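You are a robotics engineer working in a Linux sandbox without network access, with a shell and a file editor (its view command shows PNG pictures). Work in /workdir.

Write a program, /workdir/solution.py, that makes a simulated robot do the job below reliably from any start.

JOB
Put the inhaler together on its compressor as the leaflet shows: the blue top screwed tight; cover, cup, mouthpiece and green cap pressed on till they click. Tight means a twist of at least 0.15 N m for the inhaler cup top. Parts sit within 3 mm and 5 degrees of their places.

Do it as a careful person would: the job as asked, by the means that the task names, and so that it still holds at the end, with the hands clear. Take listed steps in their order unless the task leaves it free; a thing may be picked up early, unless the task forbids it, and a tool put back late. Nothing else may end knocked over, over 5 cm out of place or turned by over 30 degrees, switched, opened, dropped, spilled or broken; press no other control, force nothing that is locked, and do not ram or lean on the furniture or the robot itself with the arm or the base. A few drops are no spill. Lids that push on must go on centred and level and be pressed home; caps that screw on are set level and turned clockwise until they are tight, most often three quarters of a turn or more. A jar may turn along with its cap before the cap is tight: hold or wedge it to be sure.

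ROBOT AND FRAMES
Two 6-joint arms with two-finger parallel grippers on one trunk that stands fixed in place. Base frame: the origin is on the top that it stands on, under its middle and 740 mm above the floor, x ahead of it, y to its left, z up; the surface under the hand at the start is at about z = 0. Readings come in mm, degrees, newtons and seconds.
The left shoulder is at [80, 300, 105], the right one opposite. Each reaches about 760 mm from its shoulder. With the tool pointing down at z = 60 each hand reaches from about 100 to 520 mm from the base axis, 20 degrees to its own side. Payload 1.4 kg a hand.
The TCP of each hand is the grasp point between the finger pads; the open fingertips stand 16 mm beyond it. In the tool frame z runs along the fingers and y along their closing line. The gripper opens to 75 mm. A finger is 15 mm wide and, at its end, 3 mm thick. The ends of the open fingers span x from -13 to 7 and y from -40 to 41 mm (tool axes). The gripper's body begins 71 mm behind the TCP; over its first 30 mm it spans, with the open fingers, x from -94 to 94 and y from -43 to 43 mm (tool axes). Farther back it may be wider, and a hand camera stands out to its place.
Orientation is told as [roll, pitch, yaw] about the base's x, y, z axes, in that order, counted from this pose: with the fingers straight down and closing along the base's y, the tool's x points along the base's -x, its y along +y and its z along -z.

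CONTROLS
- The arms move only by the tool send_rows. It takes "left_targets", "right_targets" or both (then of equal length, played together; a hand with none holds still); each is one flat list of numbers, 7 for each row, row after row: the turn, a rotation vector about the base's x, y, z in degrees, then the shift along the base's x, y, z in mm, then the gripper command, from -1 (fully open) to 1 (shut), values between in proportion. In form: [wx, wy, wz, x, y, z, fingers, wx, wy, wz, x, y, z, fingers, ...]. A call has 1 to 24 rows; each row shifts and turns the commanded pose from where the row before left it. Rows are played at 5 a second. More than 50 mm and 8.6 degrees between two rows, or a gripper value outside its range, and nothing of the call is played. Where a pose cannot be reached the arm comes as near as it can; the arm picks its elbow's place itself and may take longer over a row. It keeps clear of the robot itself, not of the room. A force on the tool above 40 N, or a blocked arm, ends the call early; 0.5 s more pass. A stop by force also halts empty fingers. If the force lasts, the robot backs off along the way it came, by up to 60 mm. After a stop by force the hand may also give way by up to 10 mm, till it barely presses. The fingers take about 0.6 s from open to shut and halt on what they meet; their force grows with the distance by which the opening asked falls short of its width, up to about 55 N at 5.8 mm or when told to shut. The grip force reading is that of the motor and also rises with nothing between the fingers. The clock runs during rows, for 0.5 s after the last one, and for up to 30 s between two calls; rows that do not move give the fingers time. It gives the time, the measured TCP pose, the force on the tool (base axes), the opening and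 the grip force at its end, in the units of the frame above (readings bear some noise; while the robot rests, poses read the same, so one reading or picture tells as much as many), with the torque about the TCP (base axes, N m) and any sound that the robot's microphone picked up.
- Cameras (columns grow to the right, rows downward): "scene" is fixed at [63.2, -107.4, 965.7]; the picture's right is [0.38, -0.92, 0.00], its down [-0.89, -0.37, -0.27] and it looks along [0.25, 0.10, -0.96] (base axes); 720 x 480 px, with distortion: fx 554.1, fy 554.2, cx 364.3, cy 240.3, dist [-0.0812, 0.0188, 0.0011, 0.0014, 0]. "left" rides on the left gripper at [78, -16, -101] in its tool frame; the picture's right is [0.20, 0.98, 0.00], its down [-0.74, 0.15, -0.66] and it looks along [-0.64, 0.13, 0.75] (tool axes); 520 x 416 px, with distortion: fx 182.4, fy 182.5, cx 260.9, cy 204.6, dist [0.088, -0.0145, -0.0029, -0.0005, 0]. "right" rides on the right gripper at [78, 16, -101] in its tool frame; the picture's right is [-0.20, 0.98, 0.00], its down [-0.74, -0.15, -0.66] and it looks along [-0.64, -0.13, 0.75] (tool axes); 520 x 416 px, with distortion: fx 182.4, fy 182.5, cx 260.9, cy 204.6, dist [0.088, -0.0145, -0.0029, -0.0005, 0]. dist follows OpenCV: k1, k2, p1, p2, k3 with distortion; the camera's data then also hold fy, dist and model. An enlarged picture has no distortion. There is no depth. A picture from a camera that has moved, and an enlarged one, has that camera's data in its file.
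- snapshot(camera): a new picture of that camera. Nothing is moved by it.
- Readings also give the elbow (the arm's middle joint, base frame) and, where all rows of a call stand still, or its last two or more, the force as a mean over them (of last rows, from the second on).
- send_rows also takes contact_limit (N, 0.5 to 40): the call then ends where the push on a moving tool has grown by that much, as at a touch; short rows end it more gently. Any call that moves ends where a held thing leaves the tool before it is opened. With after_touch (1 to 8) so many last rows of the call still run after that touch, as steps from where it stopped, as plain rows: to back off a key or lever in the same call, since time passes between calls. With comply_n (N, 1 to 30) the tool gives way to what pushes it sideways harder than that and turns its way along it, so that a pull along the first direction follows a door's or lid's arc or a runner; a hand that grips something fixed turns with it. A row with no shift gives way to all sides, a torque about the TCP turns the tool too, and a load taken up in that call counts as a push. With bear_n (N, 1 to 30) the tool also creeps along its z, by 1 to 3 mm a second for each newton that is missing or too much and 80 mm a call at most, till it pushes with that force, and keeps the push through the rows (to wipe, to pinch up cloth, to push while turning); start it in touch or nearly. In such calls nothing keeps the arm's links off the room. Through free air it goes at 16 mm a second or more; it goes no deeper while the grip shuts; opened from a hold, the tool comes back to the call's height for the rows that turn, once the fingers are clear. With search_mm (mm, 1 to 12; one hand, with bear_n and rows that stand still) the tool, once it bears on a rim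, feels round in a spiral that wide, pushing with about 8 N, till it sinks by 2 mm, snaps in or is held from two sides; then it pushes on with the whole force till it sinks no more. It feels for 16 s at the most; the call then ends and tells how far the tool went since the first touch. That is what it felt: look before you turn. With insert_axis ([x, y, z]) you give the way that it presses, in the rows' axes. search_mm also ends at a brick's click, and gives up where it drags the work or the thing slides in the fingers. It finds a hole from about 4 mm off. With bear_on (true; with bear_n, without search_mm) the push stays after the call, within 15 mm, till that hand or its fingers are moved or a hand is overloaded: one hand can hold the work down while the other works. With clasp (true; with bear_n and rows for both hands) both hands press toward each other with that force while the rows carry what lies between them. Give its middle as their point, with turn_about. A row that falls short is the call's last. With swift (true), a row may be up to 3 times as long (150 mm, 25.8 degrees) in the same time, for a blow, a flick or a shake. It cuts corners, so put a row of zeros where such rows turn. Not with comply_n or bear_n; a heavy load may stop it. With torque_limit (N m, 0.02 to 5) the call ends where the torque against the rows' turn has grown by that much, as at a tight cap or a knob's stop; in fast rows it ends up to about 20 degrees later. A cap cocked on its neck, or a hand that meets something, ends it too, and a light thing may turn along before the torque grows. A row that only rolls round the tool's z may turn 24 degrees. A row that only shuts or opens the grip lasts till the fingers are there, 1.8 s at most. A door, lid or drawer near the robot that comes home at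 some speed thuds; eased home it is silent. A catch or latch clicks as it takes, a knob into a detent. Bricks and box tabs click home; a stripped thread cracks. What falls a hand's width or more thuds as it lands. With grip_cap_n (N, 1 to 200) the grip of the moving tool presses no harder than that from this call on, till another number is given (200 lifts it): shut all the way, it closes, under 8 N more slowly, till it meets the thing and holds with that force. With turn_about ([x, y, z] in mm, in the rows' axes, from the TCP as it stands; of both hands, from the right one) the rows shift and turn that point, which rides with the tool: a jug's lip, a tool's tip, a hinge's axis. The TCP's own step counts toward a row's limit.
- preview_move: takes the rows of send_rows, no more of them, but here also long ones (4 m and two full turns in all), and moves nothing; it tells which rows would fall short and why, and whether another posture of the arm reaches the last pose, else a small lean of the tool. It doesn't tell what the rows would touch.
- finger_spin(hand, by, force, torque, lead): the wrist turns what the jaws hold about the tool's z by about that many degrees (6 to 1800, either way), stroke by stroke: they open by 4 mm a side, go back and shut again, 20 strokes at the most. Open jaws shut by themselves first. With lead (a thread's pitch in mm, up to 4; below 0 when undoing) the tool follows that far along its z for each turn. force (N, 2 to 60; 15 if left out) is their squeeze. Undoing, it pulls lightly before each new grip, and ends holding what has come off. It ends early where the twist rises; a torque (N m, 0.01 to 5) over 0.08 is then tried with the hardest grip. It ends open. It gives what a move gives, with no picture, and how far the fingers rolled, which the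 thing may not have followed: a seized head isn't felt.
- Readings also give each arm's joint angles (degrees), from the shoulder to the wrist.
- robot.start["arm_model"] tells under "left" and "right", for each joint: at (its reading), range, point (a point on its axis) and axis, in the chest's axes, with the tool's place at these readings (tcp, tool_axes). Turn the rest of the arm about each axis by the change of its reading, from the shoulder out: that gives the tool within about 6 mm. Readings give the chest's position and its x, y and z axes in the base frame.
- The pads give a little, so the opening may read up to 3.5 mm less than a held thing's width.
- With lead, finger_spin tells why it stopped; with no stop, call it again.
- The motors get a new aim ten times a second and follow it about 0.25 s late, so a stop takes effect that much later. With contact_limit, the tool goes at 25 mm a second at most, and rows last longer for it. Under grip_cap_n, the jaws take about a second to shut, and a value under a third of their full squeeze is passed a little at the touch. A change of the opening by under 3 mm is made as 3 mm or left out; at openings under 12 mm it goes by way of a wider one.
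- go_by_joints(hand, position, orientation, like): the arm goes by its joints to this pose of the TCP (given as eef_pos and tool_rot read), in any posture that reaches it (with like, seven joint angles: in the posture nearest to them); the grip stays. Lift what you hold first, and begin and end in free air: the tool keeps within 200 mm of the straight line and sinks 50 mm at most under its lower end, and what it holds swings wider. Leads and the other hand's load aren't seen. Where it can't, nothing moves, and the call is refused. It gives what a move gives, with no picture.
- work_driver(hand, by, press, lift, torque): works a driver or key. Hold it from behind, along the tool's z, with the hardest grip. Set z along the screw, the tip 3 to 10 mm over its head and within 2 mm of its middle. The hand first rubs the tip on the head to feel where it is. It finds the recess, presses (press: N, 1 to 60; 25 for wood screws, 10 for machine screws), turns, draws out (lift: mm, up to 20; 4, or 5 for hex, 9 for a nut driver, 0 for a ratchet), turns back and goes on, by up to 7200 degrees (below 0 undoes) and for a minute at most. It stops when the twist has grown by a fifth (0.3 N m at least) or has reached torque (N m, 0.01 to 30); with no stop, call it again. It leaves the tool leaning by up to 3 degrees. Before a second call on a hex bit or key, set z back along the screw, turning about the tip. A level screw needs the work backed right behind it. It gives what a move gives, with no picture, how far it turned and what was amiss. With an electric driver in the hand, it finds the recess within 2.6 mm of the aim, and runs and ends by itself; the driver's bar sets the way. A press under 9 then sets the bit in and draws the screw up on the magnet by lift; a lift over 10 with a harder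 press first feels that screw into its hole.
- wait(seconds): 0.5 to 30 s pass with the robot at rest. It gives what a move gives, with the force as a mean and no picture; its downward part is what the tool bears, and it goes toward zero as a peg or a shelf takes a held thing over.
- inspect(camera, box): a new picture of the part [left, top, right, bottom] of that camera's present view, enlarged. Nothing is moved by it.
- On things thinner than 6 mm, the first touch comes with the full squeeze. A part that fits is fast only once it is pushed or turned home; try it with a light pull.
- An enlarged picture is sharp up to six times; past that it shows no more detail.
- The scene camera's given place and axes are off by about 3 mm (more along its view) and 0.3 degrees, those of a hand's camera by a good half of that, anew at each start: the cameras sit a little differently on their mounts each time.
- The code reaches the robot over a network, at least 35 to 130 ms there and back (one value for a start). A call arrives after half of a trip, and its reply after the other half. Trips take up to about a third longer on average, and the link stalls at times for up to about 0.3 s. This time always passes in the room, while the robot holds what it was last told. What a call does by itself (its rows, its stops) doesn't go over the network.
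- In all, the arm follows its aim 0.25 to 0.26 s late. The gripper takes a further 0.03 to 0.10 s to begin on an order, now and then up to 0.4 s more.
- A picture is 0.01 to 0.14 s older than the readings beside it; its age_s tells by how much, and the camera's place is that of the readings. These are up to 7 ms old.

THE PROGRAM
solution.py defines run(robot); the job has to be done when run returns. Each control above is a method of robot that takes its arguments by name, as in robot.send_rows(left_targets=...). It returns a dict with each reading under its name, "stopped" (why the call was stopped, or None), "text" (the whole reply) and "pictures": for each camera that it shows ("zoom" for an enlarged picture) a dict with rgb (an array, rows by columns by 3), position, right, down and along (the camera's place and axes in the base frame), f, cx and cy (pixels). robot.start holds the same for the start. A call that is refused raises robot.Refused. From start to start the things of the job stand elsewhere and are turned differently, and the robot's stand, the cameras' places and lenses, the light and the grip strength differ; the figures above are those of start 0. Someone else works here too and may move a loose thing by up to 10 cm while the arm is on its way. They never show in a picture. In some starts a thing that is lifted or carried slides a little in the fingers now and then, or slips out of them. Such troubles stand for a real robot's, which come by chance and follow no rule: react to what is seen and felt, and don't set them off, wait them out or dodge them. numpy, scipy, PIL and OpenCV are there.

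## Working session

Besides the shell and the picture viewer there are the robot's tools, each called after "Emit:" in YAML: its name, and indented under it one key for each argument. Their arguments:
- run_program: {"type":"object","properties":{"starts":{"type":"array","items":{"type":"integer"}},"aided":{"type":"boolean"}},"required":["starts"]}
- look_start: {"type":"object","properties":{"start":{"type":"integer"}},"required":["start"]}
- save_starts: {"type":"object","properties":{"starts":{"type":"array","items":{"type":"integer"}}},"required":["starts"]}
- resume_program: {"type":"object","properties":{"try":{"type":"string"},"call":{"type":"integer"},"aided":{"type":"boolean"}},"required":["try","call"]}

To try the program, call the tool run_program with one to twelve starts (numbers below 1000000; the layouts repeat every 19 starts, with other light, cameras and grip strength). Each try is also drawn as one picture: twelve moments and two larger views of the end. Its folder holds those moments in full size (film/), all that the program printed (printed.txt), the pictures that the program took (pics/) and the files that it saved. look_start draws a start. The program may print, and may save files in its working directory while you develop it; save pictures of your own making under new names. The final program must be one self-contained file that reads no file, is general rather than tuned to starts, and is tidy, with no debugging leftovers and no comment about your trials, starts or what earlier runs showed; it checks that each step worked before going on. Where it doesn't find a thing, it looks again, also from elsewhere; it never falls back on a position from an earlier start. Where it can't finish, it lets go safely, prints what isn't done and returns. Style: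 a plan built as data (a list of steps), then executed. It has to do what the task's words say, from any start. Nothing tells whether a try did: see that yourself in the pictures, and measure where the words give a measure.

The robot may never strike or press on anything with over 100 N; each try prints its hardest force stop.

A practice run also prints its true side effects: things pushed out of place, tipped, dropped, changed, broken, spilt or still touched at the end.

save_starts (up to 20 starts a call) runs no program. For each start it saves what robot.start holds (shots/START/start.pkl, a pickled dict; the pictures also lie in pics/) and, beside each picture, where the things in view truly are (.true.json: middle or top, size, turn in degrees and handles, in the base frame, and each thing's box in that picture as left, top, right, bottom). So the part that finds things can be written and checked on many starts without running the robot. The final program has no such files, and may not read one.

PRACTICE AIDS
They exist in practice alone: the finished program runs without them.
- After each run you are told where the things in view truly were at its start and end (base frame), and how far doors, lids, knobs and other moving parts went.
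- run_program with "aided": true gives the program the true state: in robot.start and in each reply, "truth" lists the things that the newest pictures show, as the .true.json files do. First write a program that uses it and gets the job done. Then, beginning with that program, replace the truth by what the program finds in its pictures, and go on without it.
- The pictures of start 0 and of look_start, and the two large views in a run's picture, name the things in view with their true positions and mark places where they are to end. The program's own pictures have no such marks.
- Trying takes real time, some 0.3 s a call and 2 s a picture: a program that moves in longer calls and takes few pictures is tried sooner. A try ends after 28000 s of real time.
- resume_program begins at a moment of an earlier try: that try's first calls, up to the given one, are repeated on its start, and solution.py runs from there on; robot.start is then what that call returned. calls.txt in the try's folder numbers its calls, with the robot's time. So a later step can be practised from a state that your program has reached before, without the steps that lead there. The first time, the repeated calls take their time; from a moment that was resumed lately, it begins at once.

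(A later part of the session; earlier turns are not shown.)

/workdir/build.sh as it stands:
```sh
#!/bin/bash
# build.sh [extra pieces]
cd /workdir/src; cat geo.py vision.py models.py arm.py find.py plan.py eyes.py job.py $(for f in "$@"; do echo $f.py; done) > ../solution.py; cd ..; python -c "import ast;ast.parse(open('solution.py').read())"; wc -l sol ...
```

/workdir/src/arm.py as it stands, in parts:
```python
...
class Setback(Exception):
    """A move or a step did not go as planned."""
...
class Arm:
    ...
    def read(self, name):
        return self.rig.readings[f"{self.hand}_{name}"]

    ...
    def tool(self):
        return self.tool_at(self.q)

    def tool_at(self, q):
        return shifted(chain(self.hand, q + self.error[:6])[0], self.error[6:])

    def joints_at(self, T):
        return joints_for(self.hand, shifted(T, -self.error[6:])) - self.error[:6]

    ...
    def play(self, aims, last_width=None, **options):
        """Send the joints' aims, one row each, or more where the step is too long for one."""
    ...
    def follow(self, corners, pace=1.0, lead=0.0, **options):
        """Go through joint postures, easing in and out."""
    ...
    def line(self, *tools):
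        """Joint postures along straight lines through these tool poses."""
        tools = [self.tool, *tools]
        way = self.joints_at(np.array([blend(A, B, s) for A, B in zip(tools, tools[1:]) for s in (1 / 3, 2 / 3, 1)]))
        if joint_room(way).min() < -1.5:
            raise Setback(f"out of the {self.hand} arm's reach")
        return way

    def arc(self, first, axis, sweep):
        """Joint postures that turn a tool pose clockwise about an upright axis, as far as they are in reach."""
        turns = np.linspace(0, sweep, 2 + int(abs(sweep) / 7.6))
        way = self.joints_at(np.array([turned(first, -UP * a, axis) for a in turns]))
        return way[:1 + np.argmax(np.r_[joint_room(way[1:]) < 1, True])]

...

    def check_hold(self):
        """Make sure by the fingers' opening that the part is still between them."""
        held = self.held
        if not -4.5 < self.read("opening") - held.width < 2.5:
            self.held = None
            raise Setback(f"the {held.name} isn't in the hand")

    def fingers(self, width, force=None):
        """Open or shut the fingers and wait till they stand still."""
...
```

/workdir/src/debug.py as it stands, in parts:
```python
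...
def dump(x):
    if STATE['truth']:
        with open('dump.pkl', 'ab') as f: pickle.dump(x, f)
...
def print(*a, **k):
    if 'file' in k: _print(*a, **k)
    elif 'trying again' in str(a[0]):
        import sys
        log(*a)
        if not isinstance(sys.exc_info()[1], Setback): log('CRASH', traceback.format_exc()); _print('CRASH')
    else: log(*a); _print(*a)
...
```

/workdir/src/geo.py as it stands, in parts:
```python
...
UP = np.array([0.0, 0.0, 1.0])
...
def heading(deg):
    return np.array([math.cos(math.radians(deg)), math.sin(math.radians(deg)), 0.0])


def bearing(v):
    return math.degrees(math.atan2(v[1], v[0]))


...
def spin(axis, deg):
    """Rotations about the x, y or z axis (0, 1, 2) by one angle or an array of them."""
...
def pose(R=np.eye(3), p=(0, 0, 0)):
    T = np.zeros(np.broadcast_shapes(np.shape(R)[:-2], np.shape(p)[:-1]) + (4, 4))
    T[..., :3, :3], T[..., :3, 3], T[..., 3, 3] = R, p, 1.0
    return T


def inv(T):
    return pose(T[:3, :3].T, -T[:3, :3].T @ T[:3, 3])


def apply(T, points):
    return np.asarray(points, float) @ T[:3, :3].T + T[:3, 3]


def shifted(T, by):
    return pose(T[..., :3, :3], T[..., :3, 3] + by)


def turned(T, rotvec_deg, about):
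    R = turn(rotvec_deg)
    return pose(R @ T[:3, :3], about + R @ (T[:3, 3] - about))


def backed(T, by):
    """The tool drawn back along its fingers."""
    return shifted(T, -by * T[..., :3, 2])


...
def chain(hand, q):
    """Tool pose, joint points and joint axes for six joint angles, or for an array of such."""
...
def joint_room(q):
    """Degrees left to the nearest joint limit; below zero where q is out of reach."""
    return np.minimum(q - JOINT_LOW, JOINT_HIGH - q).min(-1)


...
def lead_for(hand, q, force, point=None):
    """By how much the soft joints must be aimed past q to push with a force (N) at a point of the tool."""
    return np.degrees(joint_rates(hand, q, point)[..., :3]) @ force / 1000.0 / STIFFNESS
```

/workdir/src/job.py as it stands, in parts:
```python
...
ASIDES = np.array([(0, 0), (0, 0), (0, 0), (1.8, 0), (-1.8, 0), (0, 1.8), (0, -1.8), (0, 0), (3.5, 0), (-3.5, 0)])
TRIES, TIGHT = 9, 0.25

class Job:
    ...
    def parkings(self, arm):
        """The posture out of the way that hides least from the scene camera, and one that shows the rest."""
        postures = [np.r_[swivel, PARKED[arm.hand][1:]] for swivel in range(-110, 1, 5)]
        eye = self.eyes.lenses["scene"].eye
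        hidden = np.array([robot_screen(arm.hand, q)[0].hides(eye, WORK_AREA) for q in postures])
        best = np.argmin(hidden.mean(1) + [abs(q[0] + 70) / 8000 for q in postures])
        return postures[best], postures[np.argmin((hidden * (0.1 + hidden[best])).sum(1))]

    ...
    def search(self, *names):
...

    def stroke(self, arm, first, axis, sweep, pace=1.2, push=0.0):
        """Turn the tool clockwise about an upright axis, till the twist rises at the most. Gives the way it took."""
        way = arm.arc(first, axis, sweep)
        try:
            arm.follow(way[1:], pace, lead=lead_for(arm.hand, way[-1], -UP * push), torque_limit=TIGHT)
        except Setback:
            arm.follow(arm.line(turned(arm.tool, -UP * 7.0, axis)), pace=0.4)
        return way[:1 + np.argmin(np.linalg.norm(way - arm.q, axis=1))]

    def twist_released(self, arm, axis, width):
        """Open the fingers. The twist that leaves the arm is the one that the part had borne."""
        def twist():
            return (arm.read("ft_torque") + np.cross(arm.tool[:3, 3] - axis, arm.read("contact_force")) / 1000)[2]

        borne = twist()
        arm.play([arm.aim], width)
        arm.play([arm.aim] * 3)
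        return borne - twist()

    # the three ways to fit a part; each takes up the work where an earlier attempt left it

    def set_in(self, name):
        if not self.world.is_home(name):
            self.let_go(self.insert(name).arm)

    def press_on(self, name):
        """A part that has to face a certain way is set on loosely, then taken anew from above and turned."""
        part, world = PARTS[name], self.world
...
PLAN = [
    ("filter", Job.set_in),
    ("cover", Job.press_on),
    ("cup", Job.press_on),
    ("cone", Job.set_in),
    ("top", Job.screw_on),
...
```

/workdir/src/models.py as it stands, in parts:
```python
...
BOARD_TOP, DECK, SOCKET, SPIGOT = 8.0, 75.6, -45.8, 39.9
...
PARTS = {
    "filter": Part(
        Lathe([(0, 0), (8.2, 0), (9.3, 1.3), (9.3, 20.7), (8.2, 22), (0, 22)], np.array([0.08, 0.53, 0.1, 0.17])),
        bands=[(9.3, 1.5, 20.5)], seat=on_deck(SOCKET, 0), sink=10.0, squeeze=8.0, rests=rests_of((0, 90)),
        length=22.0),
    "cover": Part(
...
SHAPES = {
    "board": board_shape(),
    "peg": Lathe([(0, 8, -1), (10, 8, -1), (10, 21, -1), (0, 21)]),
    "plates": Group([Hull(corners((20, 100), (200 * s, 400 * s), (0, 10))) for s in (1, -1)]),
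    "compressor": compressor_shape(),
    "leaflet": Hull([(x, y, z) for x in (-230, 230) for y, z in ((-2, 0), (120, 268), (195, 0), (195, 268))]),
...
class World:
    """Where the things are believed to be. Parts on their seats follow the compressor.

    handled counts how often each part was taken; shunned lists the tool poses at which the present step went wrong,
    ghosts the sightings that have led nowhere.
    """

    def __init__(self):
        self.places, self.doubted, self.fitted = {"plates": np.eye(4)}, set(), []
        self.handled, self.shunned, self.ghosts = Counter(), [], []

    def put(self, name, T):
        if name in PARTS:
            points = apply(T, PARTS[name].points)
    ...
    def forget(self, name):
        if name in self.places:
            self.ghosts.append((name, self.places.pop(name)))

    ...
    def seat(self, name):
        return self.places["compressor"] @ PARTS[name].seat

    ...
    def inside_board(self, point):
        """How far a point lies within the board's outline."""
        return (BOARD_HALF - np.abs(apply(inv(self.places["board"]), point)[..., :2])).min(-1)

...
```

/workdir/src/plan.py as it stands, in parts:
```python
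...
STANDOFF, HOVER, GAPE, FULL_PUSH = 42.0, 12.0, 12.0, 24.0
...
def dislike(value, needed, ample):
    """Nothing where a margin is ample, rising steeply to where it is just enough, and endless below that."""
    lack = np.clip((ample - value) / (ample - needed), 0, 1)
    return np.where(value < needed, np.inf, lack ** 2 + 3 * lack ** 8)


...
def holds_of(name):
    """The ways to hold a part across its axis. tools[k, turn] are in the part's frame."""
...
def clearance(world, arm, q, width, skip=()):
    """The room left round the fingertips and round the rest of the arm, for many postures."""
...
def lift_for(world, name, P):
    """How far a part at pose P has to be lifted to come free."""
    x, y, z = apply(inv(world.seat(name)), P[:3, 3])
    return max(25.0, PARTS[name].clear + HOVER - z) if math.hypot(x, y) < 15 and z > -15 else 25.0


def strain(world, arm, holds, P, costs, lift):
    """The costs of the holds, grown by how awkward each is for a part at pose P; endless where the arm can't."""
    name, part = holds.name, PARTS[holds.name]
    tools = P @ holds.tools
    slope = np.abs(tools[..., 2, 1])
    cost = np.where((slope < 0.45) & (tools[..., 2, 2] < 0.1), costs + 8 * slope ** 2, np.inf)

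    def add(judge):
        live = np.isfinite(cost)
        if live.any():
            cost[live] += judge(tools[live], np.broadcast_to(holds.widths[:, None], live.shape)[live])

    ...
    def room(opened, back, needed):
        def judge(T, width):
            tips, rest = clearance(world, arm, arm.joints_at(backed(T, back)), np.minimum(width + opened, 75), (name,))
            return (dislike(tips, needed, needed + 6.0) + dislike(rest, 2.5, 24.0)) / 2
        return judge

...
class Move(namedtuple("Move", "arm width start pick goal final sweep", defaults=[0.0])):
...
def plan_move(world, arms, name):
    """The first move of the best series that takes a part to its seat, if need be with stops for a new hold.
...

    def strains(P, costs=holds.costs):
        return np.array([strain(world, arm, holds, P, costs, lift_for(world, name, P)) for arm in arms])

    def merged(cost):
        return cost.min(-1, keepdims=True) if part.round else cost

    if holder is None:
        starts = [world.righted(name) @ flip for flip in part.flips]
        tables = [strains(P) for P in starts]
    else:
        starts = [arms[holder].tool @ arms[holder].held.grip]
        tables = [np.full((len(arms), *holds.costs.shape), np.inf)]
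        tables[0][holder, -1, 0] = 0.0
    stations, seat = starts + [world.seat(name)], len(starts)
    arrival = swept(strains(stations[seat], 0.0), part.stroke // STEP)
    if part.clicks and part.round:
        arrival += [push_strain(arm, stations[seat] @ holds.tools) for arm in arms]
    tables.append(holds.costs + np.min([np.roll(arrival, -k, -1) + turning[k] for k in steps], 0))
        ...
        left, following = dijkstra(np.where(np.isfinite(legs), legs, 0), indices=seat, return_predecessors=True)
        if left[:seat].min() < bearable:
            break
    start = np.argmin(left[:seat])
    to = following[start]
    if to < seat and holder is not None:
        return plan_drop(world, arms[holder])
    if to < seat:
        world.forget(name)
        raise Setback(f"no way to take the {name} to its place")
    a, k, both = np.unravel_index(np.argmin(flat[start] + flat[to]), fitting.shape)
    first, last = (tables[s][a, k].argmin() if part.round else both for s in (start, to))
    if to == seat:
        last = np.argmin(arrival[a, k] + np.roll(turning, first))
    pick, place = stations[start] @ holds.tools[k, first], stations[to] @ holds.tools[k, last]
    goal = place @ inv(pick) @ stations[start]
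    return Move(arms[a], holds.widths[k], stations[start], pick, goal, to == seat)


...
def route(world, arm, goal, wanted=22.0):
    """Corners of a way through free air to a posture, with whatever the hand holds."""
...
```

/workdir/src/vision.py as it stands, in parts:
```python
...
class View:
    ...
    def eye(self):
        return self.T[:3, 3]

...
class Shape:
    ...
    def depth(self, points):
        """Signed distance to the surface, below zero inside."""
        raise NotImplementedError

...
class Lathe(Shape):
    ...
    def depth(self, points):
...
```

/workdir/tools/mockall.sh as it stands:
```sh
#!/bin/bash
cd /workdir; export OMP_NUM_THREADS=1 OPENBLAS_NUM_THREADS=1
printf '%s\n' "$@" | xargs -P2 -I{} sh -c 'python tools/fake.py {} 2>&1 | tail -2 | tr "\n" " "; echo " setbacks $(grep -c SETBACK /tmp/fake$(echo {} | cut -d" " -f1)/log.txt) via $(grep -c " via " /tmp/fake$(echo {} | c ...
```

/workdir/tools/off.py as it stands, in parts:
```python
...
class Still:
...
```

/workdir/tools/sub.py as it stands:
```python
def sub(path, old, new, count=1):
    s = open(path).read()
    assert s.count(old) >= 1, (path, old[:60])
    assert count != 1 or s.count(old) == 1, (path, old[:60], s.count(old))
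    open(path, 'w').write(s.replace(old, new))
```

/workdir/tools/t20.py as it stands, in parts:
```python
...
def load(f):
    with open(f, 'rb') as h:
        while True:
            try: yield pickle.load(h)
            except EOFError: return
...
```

View /tmp/m.jpg

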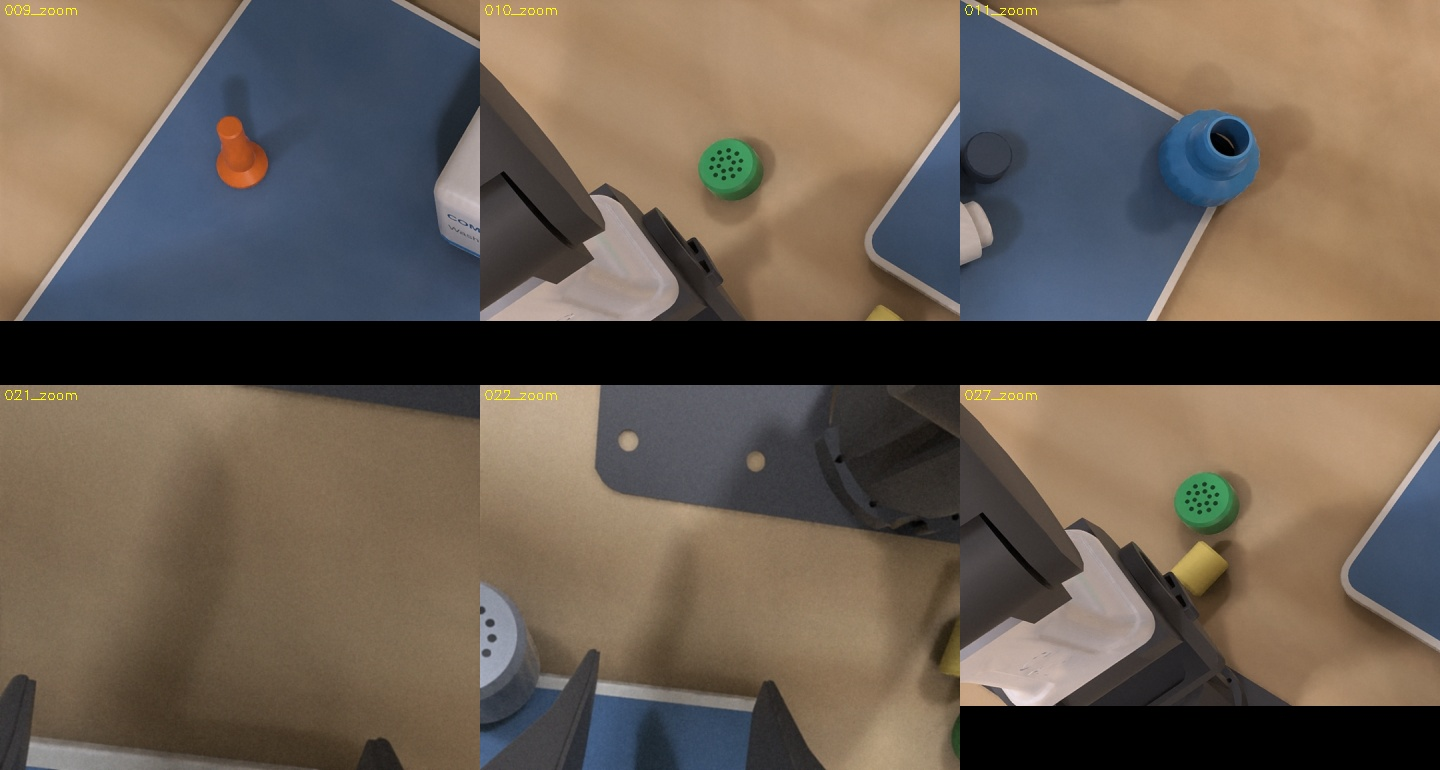

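```bash
cd /workdir && python - <<'E'
import re,glob,numpy as np
n=0
for d in sorted(glob.glob('runs/0[12][0-9]_start*')):
    try: L=open(d+'/log.txt').read().split('\n')
    except: continue
    if not any(' true [' in l for l in L): continue
    n+=1
    first={}; touched=set(); cur=None; out=[]
    for l in L:
        m=re.search(r'\] plan (\w+)',l)
        if m: cur=m.group(1)
        if ('atpick' in l or '  grip' in l) and cur: touched.add(cur)
        m=re.search(r'^\[ *([\d.]+)\].* (\w+) true \[(.*?)\]',l)
        if m and m.group(2) not in touched:
            p=np.fromstring(m.group(3),sep=',')
            q=first.setdefault(m.group(2),p)
            if np.linalg.norm(p-q)>15: out.append(f'{m.group(2)} t{m.group(1)} {q[:2]}->{p[:2]} {np.linalg.norm(p-q):.0f}'); first[m.group(2)]=p
    if out: print(d[5:],'; '.join(out))
print(n)
E
```

```text
013_start20 cone t217.3 [447.  13.]->[379. -22.] 76
016_start23 filter t29.6 [305. 176.]->[331. 258.] 86; mouthpiece t823.1 [454.  17.]->[487. -29.] 57
018_start23 cone t254.1 [435. 170.]->[407. 248.] 83
018_start24 cap t955.1 [276. 342.]->[297. 415.] 76
018_start28 cap t1099.4 [206. 372.]->[173. 413.] 53
022_start29 cup t227.3 [ 241. -220.]->[ 315. -183.] 83
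023_start31 cup t291.9 [244.  95.]->[297.  72.] 58
023_start33 cup t242.6 [ 288. -231.]->[ 291. -157.] 74
023_start35 cover t154.3 [190. 112.]->[101. 134.] 92
023_start44 cone t349.8 [424. 168.]->[415. 237.] 70
024_start37 cone t286.5 [ 450. -122.]->[402. -73.] 69
026_start25 top t463.4 [ 454. -295.]->[ 508. -274.] 58
026_start49 cup t158.1 [262. -15.]->[ 280. -106.] 93
026_start50 filter t76.2 [174. 116.]->[155. 175.] 62
027_start58 cone t285.4 [447.  13.]->[451.  94.] 81
027_start62 cone t300.6 [410. 205.]->[362. 232.] 55
027_start65 cover t123.8 [212. 109.]->[292. 110.] 80
028_start80 filter t26.9 [305. 176.]->[369. 219.] 77
028_start89 cone t307.1 [414. 177.]->[417. 247.] 70
97
```

```bash
cd /workdir && cat > tools/t31.py <<'E'
exec(open('/workdir/tools/off.py').read())
import time
job = Job(Still('runs/029_start102', '007_scene')); W = job.world
for arm in job.arms: arm.told = chain(arm.hand, job.parkings(arm)[0])[0]
order = [n for n, _ in PLAN]; out = []; total = 0
for L in range(int(sys.argv[1]), 19, 2):
    rng = np.random.default_rng(L)
    base = pickle.load(open(f'worlds/{L}.pkl', 'rb'))
    for k, name in enumerate(order):
        for rep in range(14):
            W.places = dict(base); W.fitted = order[:k]
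            for n in W.fitted: W.places[n] = W.seat(n)
            part = PARTS[name]; P0 = base[name]; c0 = apply(P0, part.shape.centre)
            c = c0 + heading(rng.uniform(0, 360)) * rng.uniform(50, 100)
            R = min(part.rests, key=lambda r: abs(r[0][2] @ np.eye(3) - P0[2, :3]).sum() if not part.round else abs(r[0][2, 2] - P0[2, 2]))
            yaw = rng.uniform(0, 360) if rep % 2 else bearing(P0[:3, 2]) - bearing(R[0][:, 2])
            P = pose(spin(2, yaw) @ R[0], UP * (R[1] + BOARD_TOP * (W.inside_board(c) > 0))); P = shifted(P, (c - apply(P, part.shape.centre)) * (1, 1, 0))
            pts = apply(P, part.points); ins = W.inside_board(pts)
            if ins.min() < 0 < ins.max(): continue
            if min(SHAPES[n].depth(apply(inv(T), pts)).min() for n, T in W.places.items() if n not in (name, 'board')) < 8 or np.hypot(*c[:2]) < 90 or c[0] < 60: continue
            W.places[name] = P; W.shunned = [np.eye(4)]; holds = holds_of(name); total += 1
            best = min(strain(W, arm, holds, P @ f, holds.costs, 25.0).min() for arm in job.arms for f in part.flips)
            if not np.isfinite(best):
                near = min((SHAPES[n].depth(apply(inv(T), pts)).min().round(), n) for n, T in W.places.items() if n not in (name, 'board'))
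                print(L, name, c.round()[:2], f'dir {bearing(P[:3,2]):.0f}', near, flush=True); out.append((L, name, P))
print('infeasible', len(out), 'of', total); pickle.dump(out, open(f'/tmp/hard{sys.argv[1]}.pkl', 'wb'))
E
export OMP_NUM_THREADS=1 OPENBLAS_NUM_THREADS=1; (python tools/t31.py 0 > /tmp/h0.txt &  python tools/t31.py 1 > /tmp/h1.txt; wait); cat /tmp/h0.txt /tmp/h1.txt | sed 's/np.float64//'
```

```text
12 cup [315.  25.] dir 87 ((11.0), 'compressor')
12 cap [127. 284.] dir 0 ((13.0), 'plates')
16 cup [ 152. -295.] dir -120 ((25.0), 'plates')
16 cup [ 218. -211.] dir 37 ((33.0), 'compressor')
16 cap [123. 270.] dir 0 ((9.0), 'plates')
infeasible 5 of 565
7 filter [123. 308.] dir -178 ((12.0), 'plates')
7 filter [138. 293.] dir 177 ((27.0), 'plates')
15 filter [140. 280.] dir -9 ((27.0), 'plates')
15 filter [134. 304.] dir -174 ((22.0), 'plates')
infeasible 4 of 521
```

```bash
cd /workdir && cat > tools/t32.py <<'E'
exec(open('/workdir/tools/off.py').read())
job = Job(Still('runs/029_start102', '007_scene')); W = job.world
for arm in job.arms: arm.told = chain(arm.hand, job.parkings(arm)[0])[0]
order = [n for n, _ in PLAN]
cases = pickle.load(open('/tmp/hard0.pkl', 'rb')) + pickle.load(open('/tmp/hard1.pkl', 'rb'))
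R = spin(2, 172) @ spin(1, 90); cases.append((7, 'filter', pose(R, np.array([127, 333, 9.3]) - R @ PARTS['filter'].shape.centre)))
for L, name, P in cases:
    W.places = dict(pickle.load(open(f'worlds/{L}.pkl', 'rb'))); W.fitted = order[:order.index(name)]
    for n in W.fitted: W.places[n] = W.seat(n)
    W.places[name] = P; holds = holds_of(name); part = PARTS[name]; res = []
    for flip in part.flips:
        tools = P @ flip @ holds.tools
        ok = (np.abs(tools[..., 2, 1]) < 0.45) & (tools[..., 2, 2] < 0.1) & np.isfinite(holds.costs)
        wd = np.broadcast_to(holds.widths[:, None], ok.shape)[ok]; T = tools[ok]
        for arm in job.arms:
            q = arm.joints_at(T); r = np.min([joint_room(q), joint_room(arm.joints_at(backed(T, STANDOFF))) + 2, joint_room(arm.joints_at(shifted(T, UP * 25))) + 2], 0) > 0.5
            if not r.any(): continue
            A = np.array([clearance(W, arm, arm.joints_at(backed(T[r], b)), np.minimum(wd[r] + o, 75), (name,)) for o, b in ((part.play, 0), (-2.5, 0), (part.play, 21), (part.play + 12, 42))])
            tips, rest = (A[:, 0] - np.array([[-.5], [-.5], [1.5], [1.5]])).min(0), A[:, 1].min(0) - 2.5
            for i in range(len(tips)): res.append((tips[i], rest[i], arm.hand, q[r][i].round(), wd[r][i], A[:, 1, i].round(), T[r][i]))
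    print(L, name, apply(P, part.shape.centre).round())
    good = [x for x in res if x[0] >= 0]
    if good: b = max(good, key=lambda x: x[1]); print('    tips ok: ', f'rest {b[1]:.1f}', *b[2:6]); pickle.dump(b, open('/tmp/besthold.pkl', 'wb'))
    b = max(res, key=lambda x: min(x[0] * 2, x[1])); print('    balanced:', f'tips {b[0]:.1f} rest {b[1]:.1f}', *b[2:6])
E
python tools/t32.py
```

```text
bash: 15909 Killed                     python tools/t32.py
```

```bash
cd /workdir && python - <<'E'
exec(open('tools/sub.py').read())
sub('tools/t32.py',"for i in range(len(tips)): res.append((tips[i], rest[i], arm.hand, q[r][i].round(), wd[r][i], A[:, 1, i].round(), T[r][i]))","for i in (np.argmax(np.where(tips >= 0, rest, -999)), np.argmax(np.minimum(2 * tips, rest))): res.append((tips[i], rest[i], arm.hand, q[r][i].round(), wd[r][i], A[:, 1, i].round(), T[r][i].copy()))")
E
python tools/t32.py
```

```text
12 cup [315.  25.  27.]
    balanced: tips -0.4 rest -4.0 right [ 62.  49.  58.  76. 108. -23.] 37.8 [-1.  9. 16. 36.]
12 cap [127. 284.   7.]
    tips ok:  rest -7.2 left [-31.  10. 142.  66.  78.  15.] 28.8 [-5. -5. -1.  3.]
    balanced: tips -2.8 rest -6.9 left [-29.  -1. 147.  62.  79.  19.] 28.8 [-4. -4. -1.  0.]
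16 cup [ 152. -295.   19.]
    tips ok:  rest -6.2 left [ 73.  49.  67.  24.  56. -34.] 37.8 [-4. -4. 10. 19.]
    balanced: tips -1.1 rest -1.7 right [ 17. -10. 142.  65.  86. -45.] 37.8 [1. 5. 1. 4.]
16 cup [ 218. -211.   27.]
    tips ok:  rest -4.4 right [ 31.  -7. 133.  54.  90.  -6.] 37.8 [-1. -2.  2.  7.]
    balanced: tips -0.5 rest 17.4 left [ 78.  53.  49.  59.  87. -65.] 37.8 [20. 20. 26. 28.]
16 cap [123. 270.   7.]
    tips ok:  rest -7.2 left [-20.  10. 142.  66.  77.  16.] 28.8 [-5. -5.  0.  4.]
    balanced: tips 2.0 rest -7.2 left [-20.  10. 142.  66.  77.  16.] 28.8 [-5. -5.  0.  4.]
7 filter [123. 308.   9.]
    tips ok:  rest -22.9 left [  6.   7. 139.  67.  99.  15.] 18.6 [-20. -20. -12.  -3.]
    balanced: tips -0.2 rest -16.0 left [  4.  17. 135.  70.  98.  14.] 18.6 [-13. -13.  -6.   3.]
7 filter [138. 293.   9.]
    tips ok:  rest -19.1 left [ 14.   5. 140.  67.  97.  17.] 18.6 [-17. -17.  -9.  -0.]
    balanced: tips -3.2 rest -9.3 left [ 13.  10. 135.  68.  98.  16.] 18.6 [-7. -7.  1.  6.]
15 filter [140. 280.   9.]
    tips ok:  rest -5.8 left [ 20.  10. 134.  68.  97.  17.] 18.6 [-3. -3.  5. 13.]
    balanced: tips 0.0 rest -5.8 left [ 20.  10. 134.  68.  97.  17.] 18.6 [-3. -3.  5. 13.]
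15 filter [134. 304.   9.]
    tips ok:  rest -10.0 left [  4.   9. 136.  68.  97.  17.] 18.6 [-7. -7.  1.  9.]
    balanced: tips 0.0 rest -10.0 left [  4.   9. 136.  68.  97.  17.] 18.6 [-7. -7.  1.  9.]
7 filter [127. 333.   9.]
    tips ok:  rest -36.8 left [-16. -38. 154.  64.  90. -24.] 18.6 [-34. -34. -34. -34.]
    balanced: tips -3.0 rest -3.6 left [-62.   1. 143.  65.  80.  18.] 22.0 [-1. -1.  1.  5.]
```

```bash
cd /workdir && grep -h -E "SETBACK.*(isn't in the hand|left the tool|has slid)" runs/02[678]_start*/log.txt | sed 's/.*SETBACK //' | sort | uniq -c; for d in runs/02[678]_start*; do grep -n -B7 -E "SETBACK.*(isn't in the hand|left the tool)" $d/log.txt | grep -E "plan|atpick|lost|SETBACK|grip|>>" | cut -c1-190 | sed "s/^/$(basename $d | cut -c10-) /"; done
```

```text
      2 the cap has slid in the fingers
      1 the cone has slid in the fingers
      3 the cup has slid in the fingers
      1 the filter has slid in the fingers
      1 the left arm stopped: stopped in row 21 (left hand): the held thing left the tool
      1 the left arm stopped: stopped in row 6 (left hand): the held thing left the tool
      5 the mouthpiece has slid in the fingers
      3 the mouthpiece isn't in the hand
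      1 the right arm stopped: stopped in row 7 (right hand): the held thing left the tool
      1 the top isn't in the hand
32 223-[ 753.6]   grip mouthpiece sup 0.63/0.65/0.65 n 234 [-0.1 -0.2 -1. ] [ 0.7 -2.1  0.1] op 28.2 21.4 ov129
32 224-[ 760.4] plan mouthpiece right final w 22.0 alpha 90 h 47 q [ 46  -6 133  49  90 -87] [ 70 -16 150 -43 144   3] 20.3s
32 227-[ 785.1]   atpick [-0.1 -0.6 -0.3] F [ 0.1 -0.3 -0.3]
32 228-[ 789.9]    >> send_rows stopped in row 7 (right hand): the held thing left the tool; the commanded pose is now the measured one None
32 229:[ 790.7] SETBACK the right arm stopped: stopped in row 7 (right hand): the held thing left the tool
32 231:[ 794.2] SETBACK the mouthpiece isn't in the hand
59 211-[ 445.3] plan top left final w 22.7 alpha 40 h 44 q [50 43 68 30 94  6] [ 25  -3 106  42 107  23] 2.6s
59 214-[ 469.8]   atpick [-0.4  0.3 -2.3] F [ 3.3 -3.3 -0.2]
59 215:[ 472.3] SETBACK the top isn't in the hand
81 256-[ 754.5] plan mouthpiece left final w 22.0 alpha 60 h 53 q [ 59  41  79  43 114 -99] [ 24   8  92  50  30 -56] 22.2s
81 259-[ 784.4]   atpick [-0.1  0.4  1.5] F [-0.2 -0.1 -0.8]
81 260-[ 789.2]   grip mouthpiece sup 0.69/0.69/0.69 n 225 [-1.5 -0.7  4.4] [-0.2 -1.1 -1.9] op 20.4 21.8 ov149
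81 261-[ 789.2] plan mouthpiece left final w 22.0 alpha 59 h 54 q [ 59  41  74  50 115 -98] [ 24   8  90  53  32 -57] 17.7s
81 262-[ 802.0]    >> send_rows stopped in row 21 (left hand): the held thing left the tool; the commanded pose is now the measured one thud
81 263:[ 802.9] SETBACK the left arm stopped: stopped in row 21 (left hand): the held thing left the tool
81 265:[ 804.8] SETBACK the mouthpiece isn't in the hand
87 210-[ 626.5] plan mouthpiece left final w 22.0 alpha 80 h 48 q [ 68  49  61  59 115 -48] [ -4 -44 150  -3  50 -12] 11.1s
87 213-[ 658.6]   atpick [-0.5  0.   1.6] F [-1.2  2.5 -0.1]
87 214-[ 663.7]    >> send_rows stopped in row 6 (left hand): the held thing left the tool; the commanded pose is now the measured one None
87 215:[ 664.5] SETBACK the left arm stopped: stopped in row 6 (left hand): the held thing left the tool
87 217:[ 666.4] SETBACK the mouthpiece isn't in the hand
```

```bash
cd /workdir && python - <<'E'
import re,glob,numpy as np
for d in sorted(glob.glob('runs/02[678]_start*')):
    L=open(d+'/log.txt').read().split('\n')
    for i,l in enumerate(L):
        m=re.search(r'plan mouthpiece (\w)\w+ (\w+).* w 22.0 alpha (\d+) h (\d+)',l)
        if m and any('atpick' in x for x in L[i+1:i+6]) and not any('] plan' in x for x in L[i+1:i+3]):
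            j=next(k for k in range(i+1,i+7) if 'atpick' in L[k])
            rest=[]
            for x in L[j+1:]:
                if 'onseat' in x or 'recognise' in x or 'DONE' in x: break
                g=re.search(r'grip mouthpiece sup (\S+) n \d+ \[(.*?)\] \[(.*?)\] op (\S+)',x)
                if g: rest.append(f"[{' '.join(g.group(2).split())}|{' '.join(g.group(3).split())}] {g.group(4)}")
                if 'SETBACK' in x: rest.append('!!'+x.split('SETBACK')[1][-22:]); break
            print(d[-2:],*m.groups(),'at',' '.join(re.search(r'atpick \[(.*?)\]',L[j]).group(1).split()),'|',*(rest[:2]+[r for r in rest[2:] if '!!' in r]))
E
```

```text
25 l final 40 55 at 0.5 -0. 1.8 | [-0.6 -0. -0.5|-0.3 0.1 -0.7] 20.5 [1.1 0.4 0.3|-0.1 0.3 -0.1] 20.5
32 r final 90 47 at -0.1 -0.6 -0.3 | !!ld thing left the tool
32 r final 90 47 at 0.5 -0.1 -0.3 | [-2.8 3.1 25.9|-5.1 -23.8 1.6] 20.7 [-0.5 -0.1 0.7|3.8 1.5 2.8] 20.7 !!as slid in the fingers
36 r final 50 54 at 0.4 -0. -0.5 | [1. -1. -0.1|3.2 0.3 0.4] 20.3 [0.3 -0. -0.|0.5 -0. -0.2] 20.3
41 r final 90 47 at 0.4 0.4 0.6 | [-0. -0. 0.3|1.7 -1.9 0.6] 20.6 [-0.1 -0.1 1.1|0.4 -0.7 -0.1] 20.6
49 l final 80 48 at -0.5 -0.4 1.9 | [1.2 -0.1 -0.5|-1.4 1.7 1.] 20.5 [-0.4 0.9 0.6|-0.1 0.3 0.] 20.5
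50 r final 60 53 at -0.1 -0.3 -2. | [-0.9 1.5 -0.5|-0.8 -1. 3.1] 20.5 [-1.3 -0.4 -0.1|-0.1 0. 0.] 20.5
52 r final 90 47 at -0.1 0.6 0.1 | [-0.5 -0.3 -0.8|0.9 -0. -0.1] 20.8 [-0.3 0.6 0.2|0.1 -0.2 -0.2] 20.8 !!iece can't be lined up
53 r final 90 47 at -0.1 0.5 0. | [1.2 0.2 1.9|0. 0. -0.8] 21.0 [-0.5 -0.4 1.1|-0.9 -0.4 -0.2] 21.0
58 r final 70 51 at -0.2 -0.7 -1.4 | [0.7 -0.5 2.6|0.1 -0.4 -0.7] 21.1 [-0.7 0. -0.2|0.2 -0.3 -0.] 21.1
59 l final 70 51 at -0.7 -0.3 -0.2 | [0.8 -1.3 0.2|-0.1 -0.4 0.1] 20.5 [-7.3 0.4 16.3|1.2 -21.9 1.1] 20.5 !!as slid in the fingers
61 l final 90 47 at 0.4 0.1 1.4 | [1.4 0.7 1.7|0.3 0.2 1.5] 21.1 [0.1 1.1 0.3|-0.4 0.6 -0.2] 21.1
62 l final 60 53 at 0.3 -0.7 1.7 | [-1.3 0.8 0.8|-1.1 -1.1 -0.6] 20.4 [-1. 0.9 -0.6|-0.1 0.3 0.1] 20.4
64 r final 70 51 at -0.5 0.1 0.4 | [-0. -0.5 1.|-0. -1.6 0.2] 20.6 [-0.1 0.1 0.2|0.3 -0.4 0.1] 20.6
65 r final 90 47 at -0.4 0.4 1. | [0.1 0.5 -0.6|0.6 -0.3 -1.1] 21.0 [-0.6 -0.8 0.5|-0.1 -0.7 -0.2] 21.0
66 l final 80 48 at 0.3 -0.6 1.3 | [0.7 0.3 0.5|1. 0.9 -1.7] 21.1 [-1.3 0.1 0.3|1.4 -0.5 0.2] 21.1
67 l final 50 54 at -0.3 0.6 -1.9 | [-0.4 1.4 -0.1|-0.7 -3.1 0.9] 20.8 [1.1 -2.8 1.7|3.4 3.6 2.3] 20.8 !!sor isn't where it was
73 l final 70 51 at -0.2 0.7 -1.7 | [0.3 -1.9 -0.2|0. -0.2 -0.1] 20.7 [1.2 -0. 0.5|0.2 -0.2 0.] 20.7 !!sor isn't where it was
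75 r final 90 47 at -0.6 0.1 -0.7 | [0.1 -0.2 1.9|-0.4 -0.2 2.4] 20.5 [0.7 -0.4 0.5|-0.7 0.5 -0.2] 20.5
64 r final 70 51 at -0.2 -0.2 -0.5 | [0.1 0. 1.2|-1.6 -1.2 1.] 20.3 [-0.1 0.1 0.8|0.2 -0.3 0.1] 20.3
78 l final 90 47 at 0.1 -0.3 1.2 | [1.4 0.9 0.2|0.3 -0.7 -1.1] 20.9 [-3.7 -1.6 10.2|1.6 -13.6 -2.] 21.2 !!as slid in the fingers
79 r final 90 47 at -0.2 0.3 1.7 | [0.8 0.7 0.8|1.4 0. -1.6] 20.5 [-0.9 -0.2 0.8|-0.6 0.6 0.1] 20.5
80 l final 90 47 at -0.1 0.1 -1.5 | [2.5 0.5 0.2|0.5 1.1 0.8] 21.0 [-1.7 2.7 22.3|-11.3 -23.9 0.6] 21.0 !!as slid in the fingers
81 l final 60 53 at -0.1 0.4 1.5 | [-1.5 -0.7 4.4|-0.2 -1.1 -1.9] 20.4 !!ld thing left the tool
81 r final 90 47 at 0.2 -0.4 -1.2 | [1.1 0.1 -1.|-3.7 -0.6 0.5] 21.1 [-0. -0.4 0.9|-0.7 -1.2 -0.1] 21.1
82 l final 40 55 at 0.1 -0.6 0.4 | [-3.4 1.3 3.4|-1.9 -0.3 -3.5] 20.7 [0.8 -0.6 0.2|0.5 0.1 1.2] 20.7
83 r final 90 47 at -0.2 0.1 -0.7 | [-0.3 -0.5 1.1|0.5 -0.2 0.9] 21.1 [-0.8 0. 1.|-0.8 0. -0.4] 21.1
85 l final 80 48 at -0.5 0.3 0.9 | [2.2 -0.4 0.4|-4.4 -0.1 -1.1] 21.0 [-1.4 -0.8 0.2|0. -0.4 -0.2] 21.0
86 l final 90 47 at 0.4 -0.2 -0.2 | [0.7 0.5 -0.6|0.5 0.7 -0.9] 21.1 [0.1 0.3 1.6|5. 0.5 0.6] 20.9
87 l final 80 48 at -0.5 0. 1.6 | !!ld thing left the tool
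87 l final 80 48 at -0.4 -0.5 -0.8 | [0.3 -0.1 1.1|-0. 0.2 -0.6] 21.1 [0.5 -1.2 0.5|0. -0.3 -0.] 21.1
89 r final 90 47 at 0.1 0.3 -2. | [-0.4 -0.5 -0.4|0.9 0.3 -0.5] 20.9 [-0.9 0.6 0.7|3.8 -0.8 0.2] 20.9
```

```bash
cd /workdir && cat > /tmp/ed.py <<'E'
exec(open('/workdir/tools/sub.py').read())
S='/workdir/src/%s.py'
# narrower margins where no hold was found
sub(S%'models','''    handled counts how often each part was taken; shunned lists the tool poses at which the present step went wrong,
    ghosts the sightings that have led nowhere.
''','''    handled counts how often each part was taken, cramped how often there was no way to; shunned lists the tool poses
    at which the present step went wrong, ghosts the sightings that have led nowhere.
''')
sub(S%'models','''        self.handled, self.shunned, self.ghosts = Counter(), [], []
''','''        self.handled, self.cramped, self.shunned, self.ghosts = Counter(), Counter(), [], []
''')
sub(S%'plan','''def strain(world, arm, holds, P, costs, lift):
    """The costs of the holds, grown by how awkward each is for a part at pose P; endless where the arm can't."""
''','''def strain(world, arm, holds, P, costs, lift, give=0.0):
    """The costs of the holds, grown by how awkward each is for a part at pose P; endless where the arm can't.

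    give takes so much off the room that the hand needs.
    """
''')
sub(S%'plan','''            return (dislike(tips, needed, needed + 6.0) + dislike(rest, 2.5, 24.0)) / 2
''','''            return (dislike(tips, needed - give / 2, needed + 6.0) + dislike(rest, 2.5 - give, 24.0)) / 2
''')
sub(S%'plan','''    def strains(P, costs=holds.costs):
        return np.array([strain(world, arm, holds, P, costs, lift_for(world, name, P)) for arm in arms])
''','''    def strains(P, costs=holds.costs, give=0.0):
        return np.array([strain(world, arm, holds, P, costs, lift_for(world, name, P), give) for arm in arms])
''')
sub(S%'plan','''        tables = [strains(P) for P in starts]
''','''        tables = [strains(P, give=4.0 * min(world.cramped[name], 3)) for P in starts]
''')
sub(S%'plan','''        world.forget(name)
        raise Setback(f"no way to take''','''        world.forget(name)
        world.cramped[name] += 1
        raise Setback(f"no way to take''')
# strokes in legs
s=open(S%'job').read()
a,b=s.index('    def stroke(self'),s.index('    # the three ways to fit')
s=s[:a]+'''    def stroke(self, arm, first, axis, sweep, pace=1.2, push=0.0):
        """Turn the tool clockwise about an upright axis, leg by leg. Gives the way it took.

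        It ends early where the twist rises, or where the fingers roll on the part and stray from the axis.
        """
        way = arm.arc(first, axis, sweep)
        try:
            for leg in np.array_split(way[1:], math.ceil(sweep / pace / 65)):
                arm.follow(leg, pace, lead=lead_for(arm.hand, leg[-1], -UP * push), torque_limit=SNUG)
                if arm.twist(axis) > SNUG or math.dist(arm.tool[:2, 3], arm.tool_at(leg[-1])[:2, 3]) > 7:
                    break
        except Setback:
            arm.follow(arm.line(turned(arm.tool, -UP * 7.0, axis)), pace=0.4)
        return way[:1 + np.argmin(np.linalg.norm(way - arm.q, axis=1))]

    def twist_released(self, arm, axis, width):
        """Open the fingers. The twist that leaves the arm is the one that the part had borne."""
        borne = arm.twist(axis)
        arm.play([arm.aim], width)
        arm.play([arm.aim] * 3)
        return borne - arm.twist(axis)

'''+s[b:]
s=s.replace('TRIES, TIGHT = 9, 0.25','TRIES = 9\nSNUG, TIGHT = 0.2, 0.25  # N m')
open(S%'job','w').write(s)
sub(S%'arm','''    def check_hold(self):
''','''    def twist(self, axis):
        """The torque on the tool about an upright axis."""
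        return (self.read("ft_torque") + np.cross(self.tool[:3, 3] - axis, self.read("contact_force")) / 1000)[2]

    def check_hold(self):
''')
E
python /tmp/ed.py; sed -n '/def arc/,/^$/p' src/arm.py
```

```text
    def arc(self, first, axis, sweep):
        """Joint postures that turn a tool pose clockwise about an upright axis, as far as they are in reach."""
        turns = np.linspace(0, sweep, 2 + int(abs(sweep) / 7.6))
        way = self.joints_at(np.array([turned(first, -UP * a, axis) for a in turns]))
        return way[:1 + np.argmax(np.r_[joint_room(way[1:]) < 1, True])]
```

```bash
cd /workdir && python - <<'E'
exec(open('/workdir/tools/sub.py').read())
sub('src/job.py','''        way = arm.arc(first, axis, sweep)
        try:
            for leg in np.array_split(way[1:], math.ceil(sweep / pace / 65)):
''','''        way, steps = arm.arc(first, axis, sweep), int(8.5 * pace)
        try:
            for leg in (way[k:k + steps] for k in range(1, len(way), steps)):
''')
E
cat > tools/t33.py <<'E'
exec(open('/workdir/tools/off.py').read())
job = Job(Still('runs/029_start102', '007_scene')); W = job.world
for arm in job.arms: arm.told = chain(arm.hand, job.parkings(arm)[0])[0]
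order = [n for n, _ in PLAN]
cases = pickle.load(open('/tmp/hard0.pkl', 'rb')) + pickle.load(open('/tmp/hard1.pkl', 'rb'))
R = spin(2, 172) @ spin(1, 90); cases.append((7, 'filter', pose(R, np.array([127, 333, 9.3]) - R @ PARTS['filter'].shape.centre)))
for L, name, P in cases[int(sys.argv[1])::2]:
    W.places = dict(pickle.load(open(f'worlds/{L}.pkl', 'rb'))); W.fitted = order[:order.index(name)]; W.cramped.clear(); W.shunned = [np.eye(4)]
    for n in W.fitted: W.places[n] = W.seat(n)
    for _ in range(4):
        W.places[name] = P
        try:
            m = plan_move(W, job.arms, name); arm = m.arm; arm.width = m.width + PARTS[name].play + GAPE
            r = route(W, arm, arm.joints_at(backed(m.pick, STANDOFF)))
            print(L, name, 'cramped', W.cramped[name], arm.hand, m.final, m.width, arm.joints_at(m.pick).round(), 'route', len(r), np.round(clearance(W, arm, arm.joints_at(m.pick)[None], m.width + PARTS[name].play, (name,)), 1).ravel(), flush=True); break
        except Setback as e: err = e
    else: print(L, name, err)
E
export OMP_NUM_THREADS=1 OPENBLAS_NUM_THREADS=1; (python tools/t33.py 0 > /tmp/h0.txt &  python tools/t33.py 1 > /tmp/h1.txt; wait); cat /tmp/h0.txt /tmp/h1.txt
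```

```text
12 cup cramped 1 right True 37.8 [ 62.  49.  58.  76. 108. -23.] route 2 [-0.9 -1.5]
16 cup cramped 1 right False 37.8 [ 25.   0. 137.  68.  90. -38.] route 2 [-2.2 11.9]
16 cap cramped 2 right True 28.8 [ 69.  63.  49.  57.  51. 108.] route 2 [ 2.7 -4.7]
7 filter cramped 3 left True 18.6 [ 13.  10. 135.  68.  98.  16.] route 1 [-3.7 -6.9]
15 filter cramped 3 left True 18.6 [  4.   9. 136.  68.  97.  17.] route 1 [-0.5 -7.6]
12 cap cramped 2 left True 28.8 [-31.  10. 142.  66.  78.  15.] route 2 [ 3.4 -4.7]
16 cup cramped 1 left False 37.8 [ 75.  49.  57.  56.  86. -69.] route 2 [-1.3 15.9]
7 filter no way to take the filter to its place
15 filter cramped 2 left True 18.6 [ 20.  10. 134.  68.  97.  17.] route 2 [-0.5 -3.3]
7 filter cramped 2 left False 22.0 [-62.   1. 143.  65.  80.  18.] route 1 [-3.5 -1.1]
```

```bash
cd /workdir && ./build.sh debug && tools/mockall.sh 0 2 7 "12 0.03 1"
```

```text
2465 solution.py
The inhaler is put together. layout 0: 381 s, 191 calls, real 38 s  setbacks 1 via 2
The inhaler is put together. layout 2: 377 s, 178 calls, real 40 s  setbacks 1 via 1
The inhaler is put together. layout 12: 427 s, 204 calls, real 36 s  setbacks 2 via 1
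The inhaler is put together. layout 7: 477 s, 219 calls, real 45 s  setbacks 1 via 3
```

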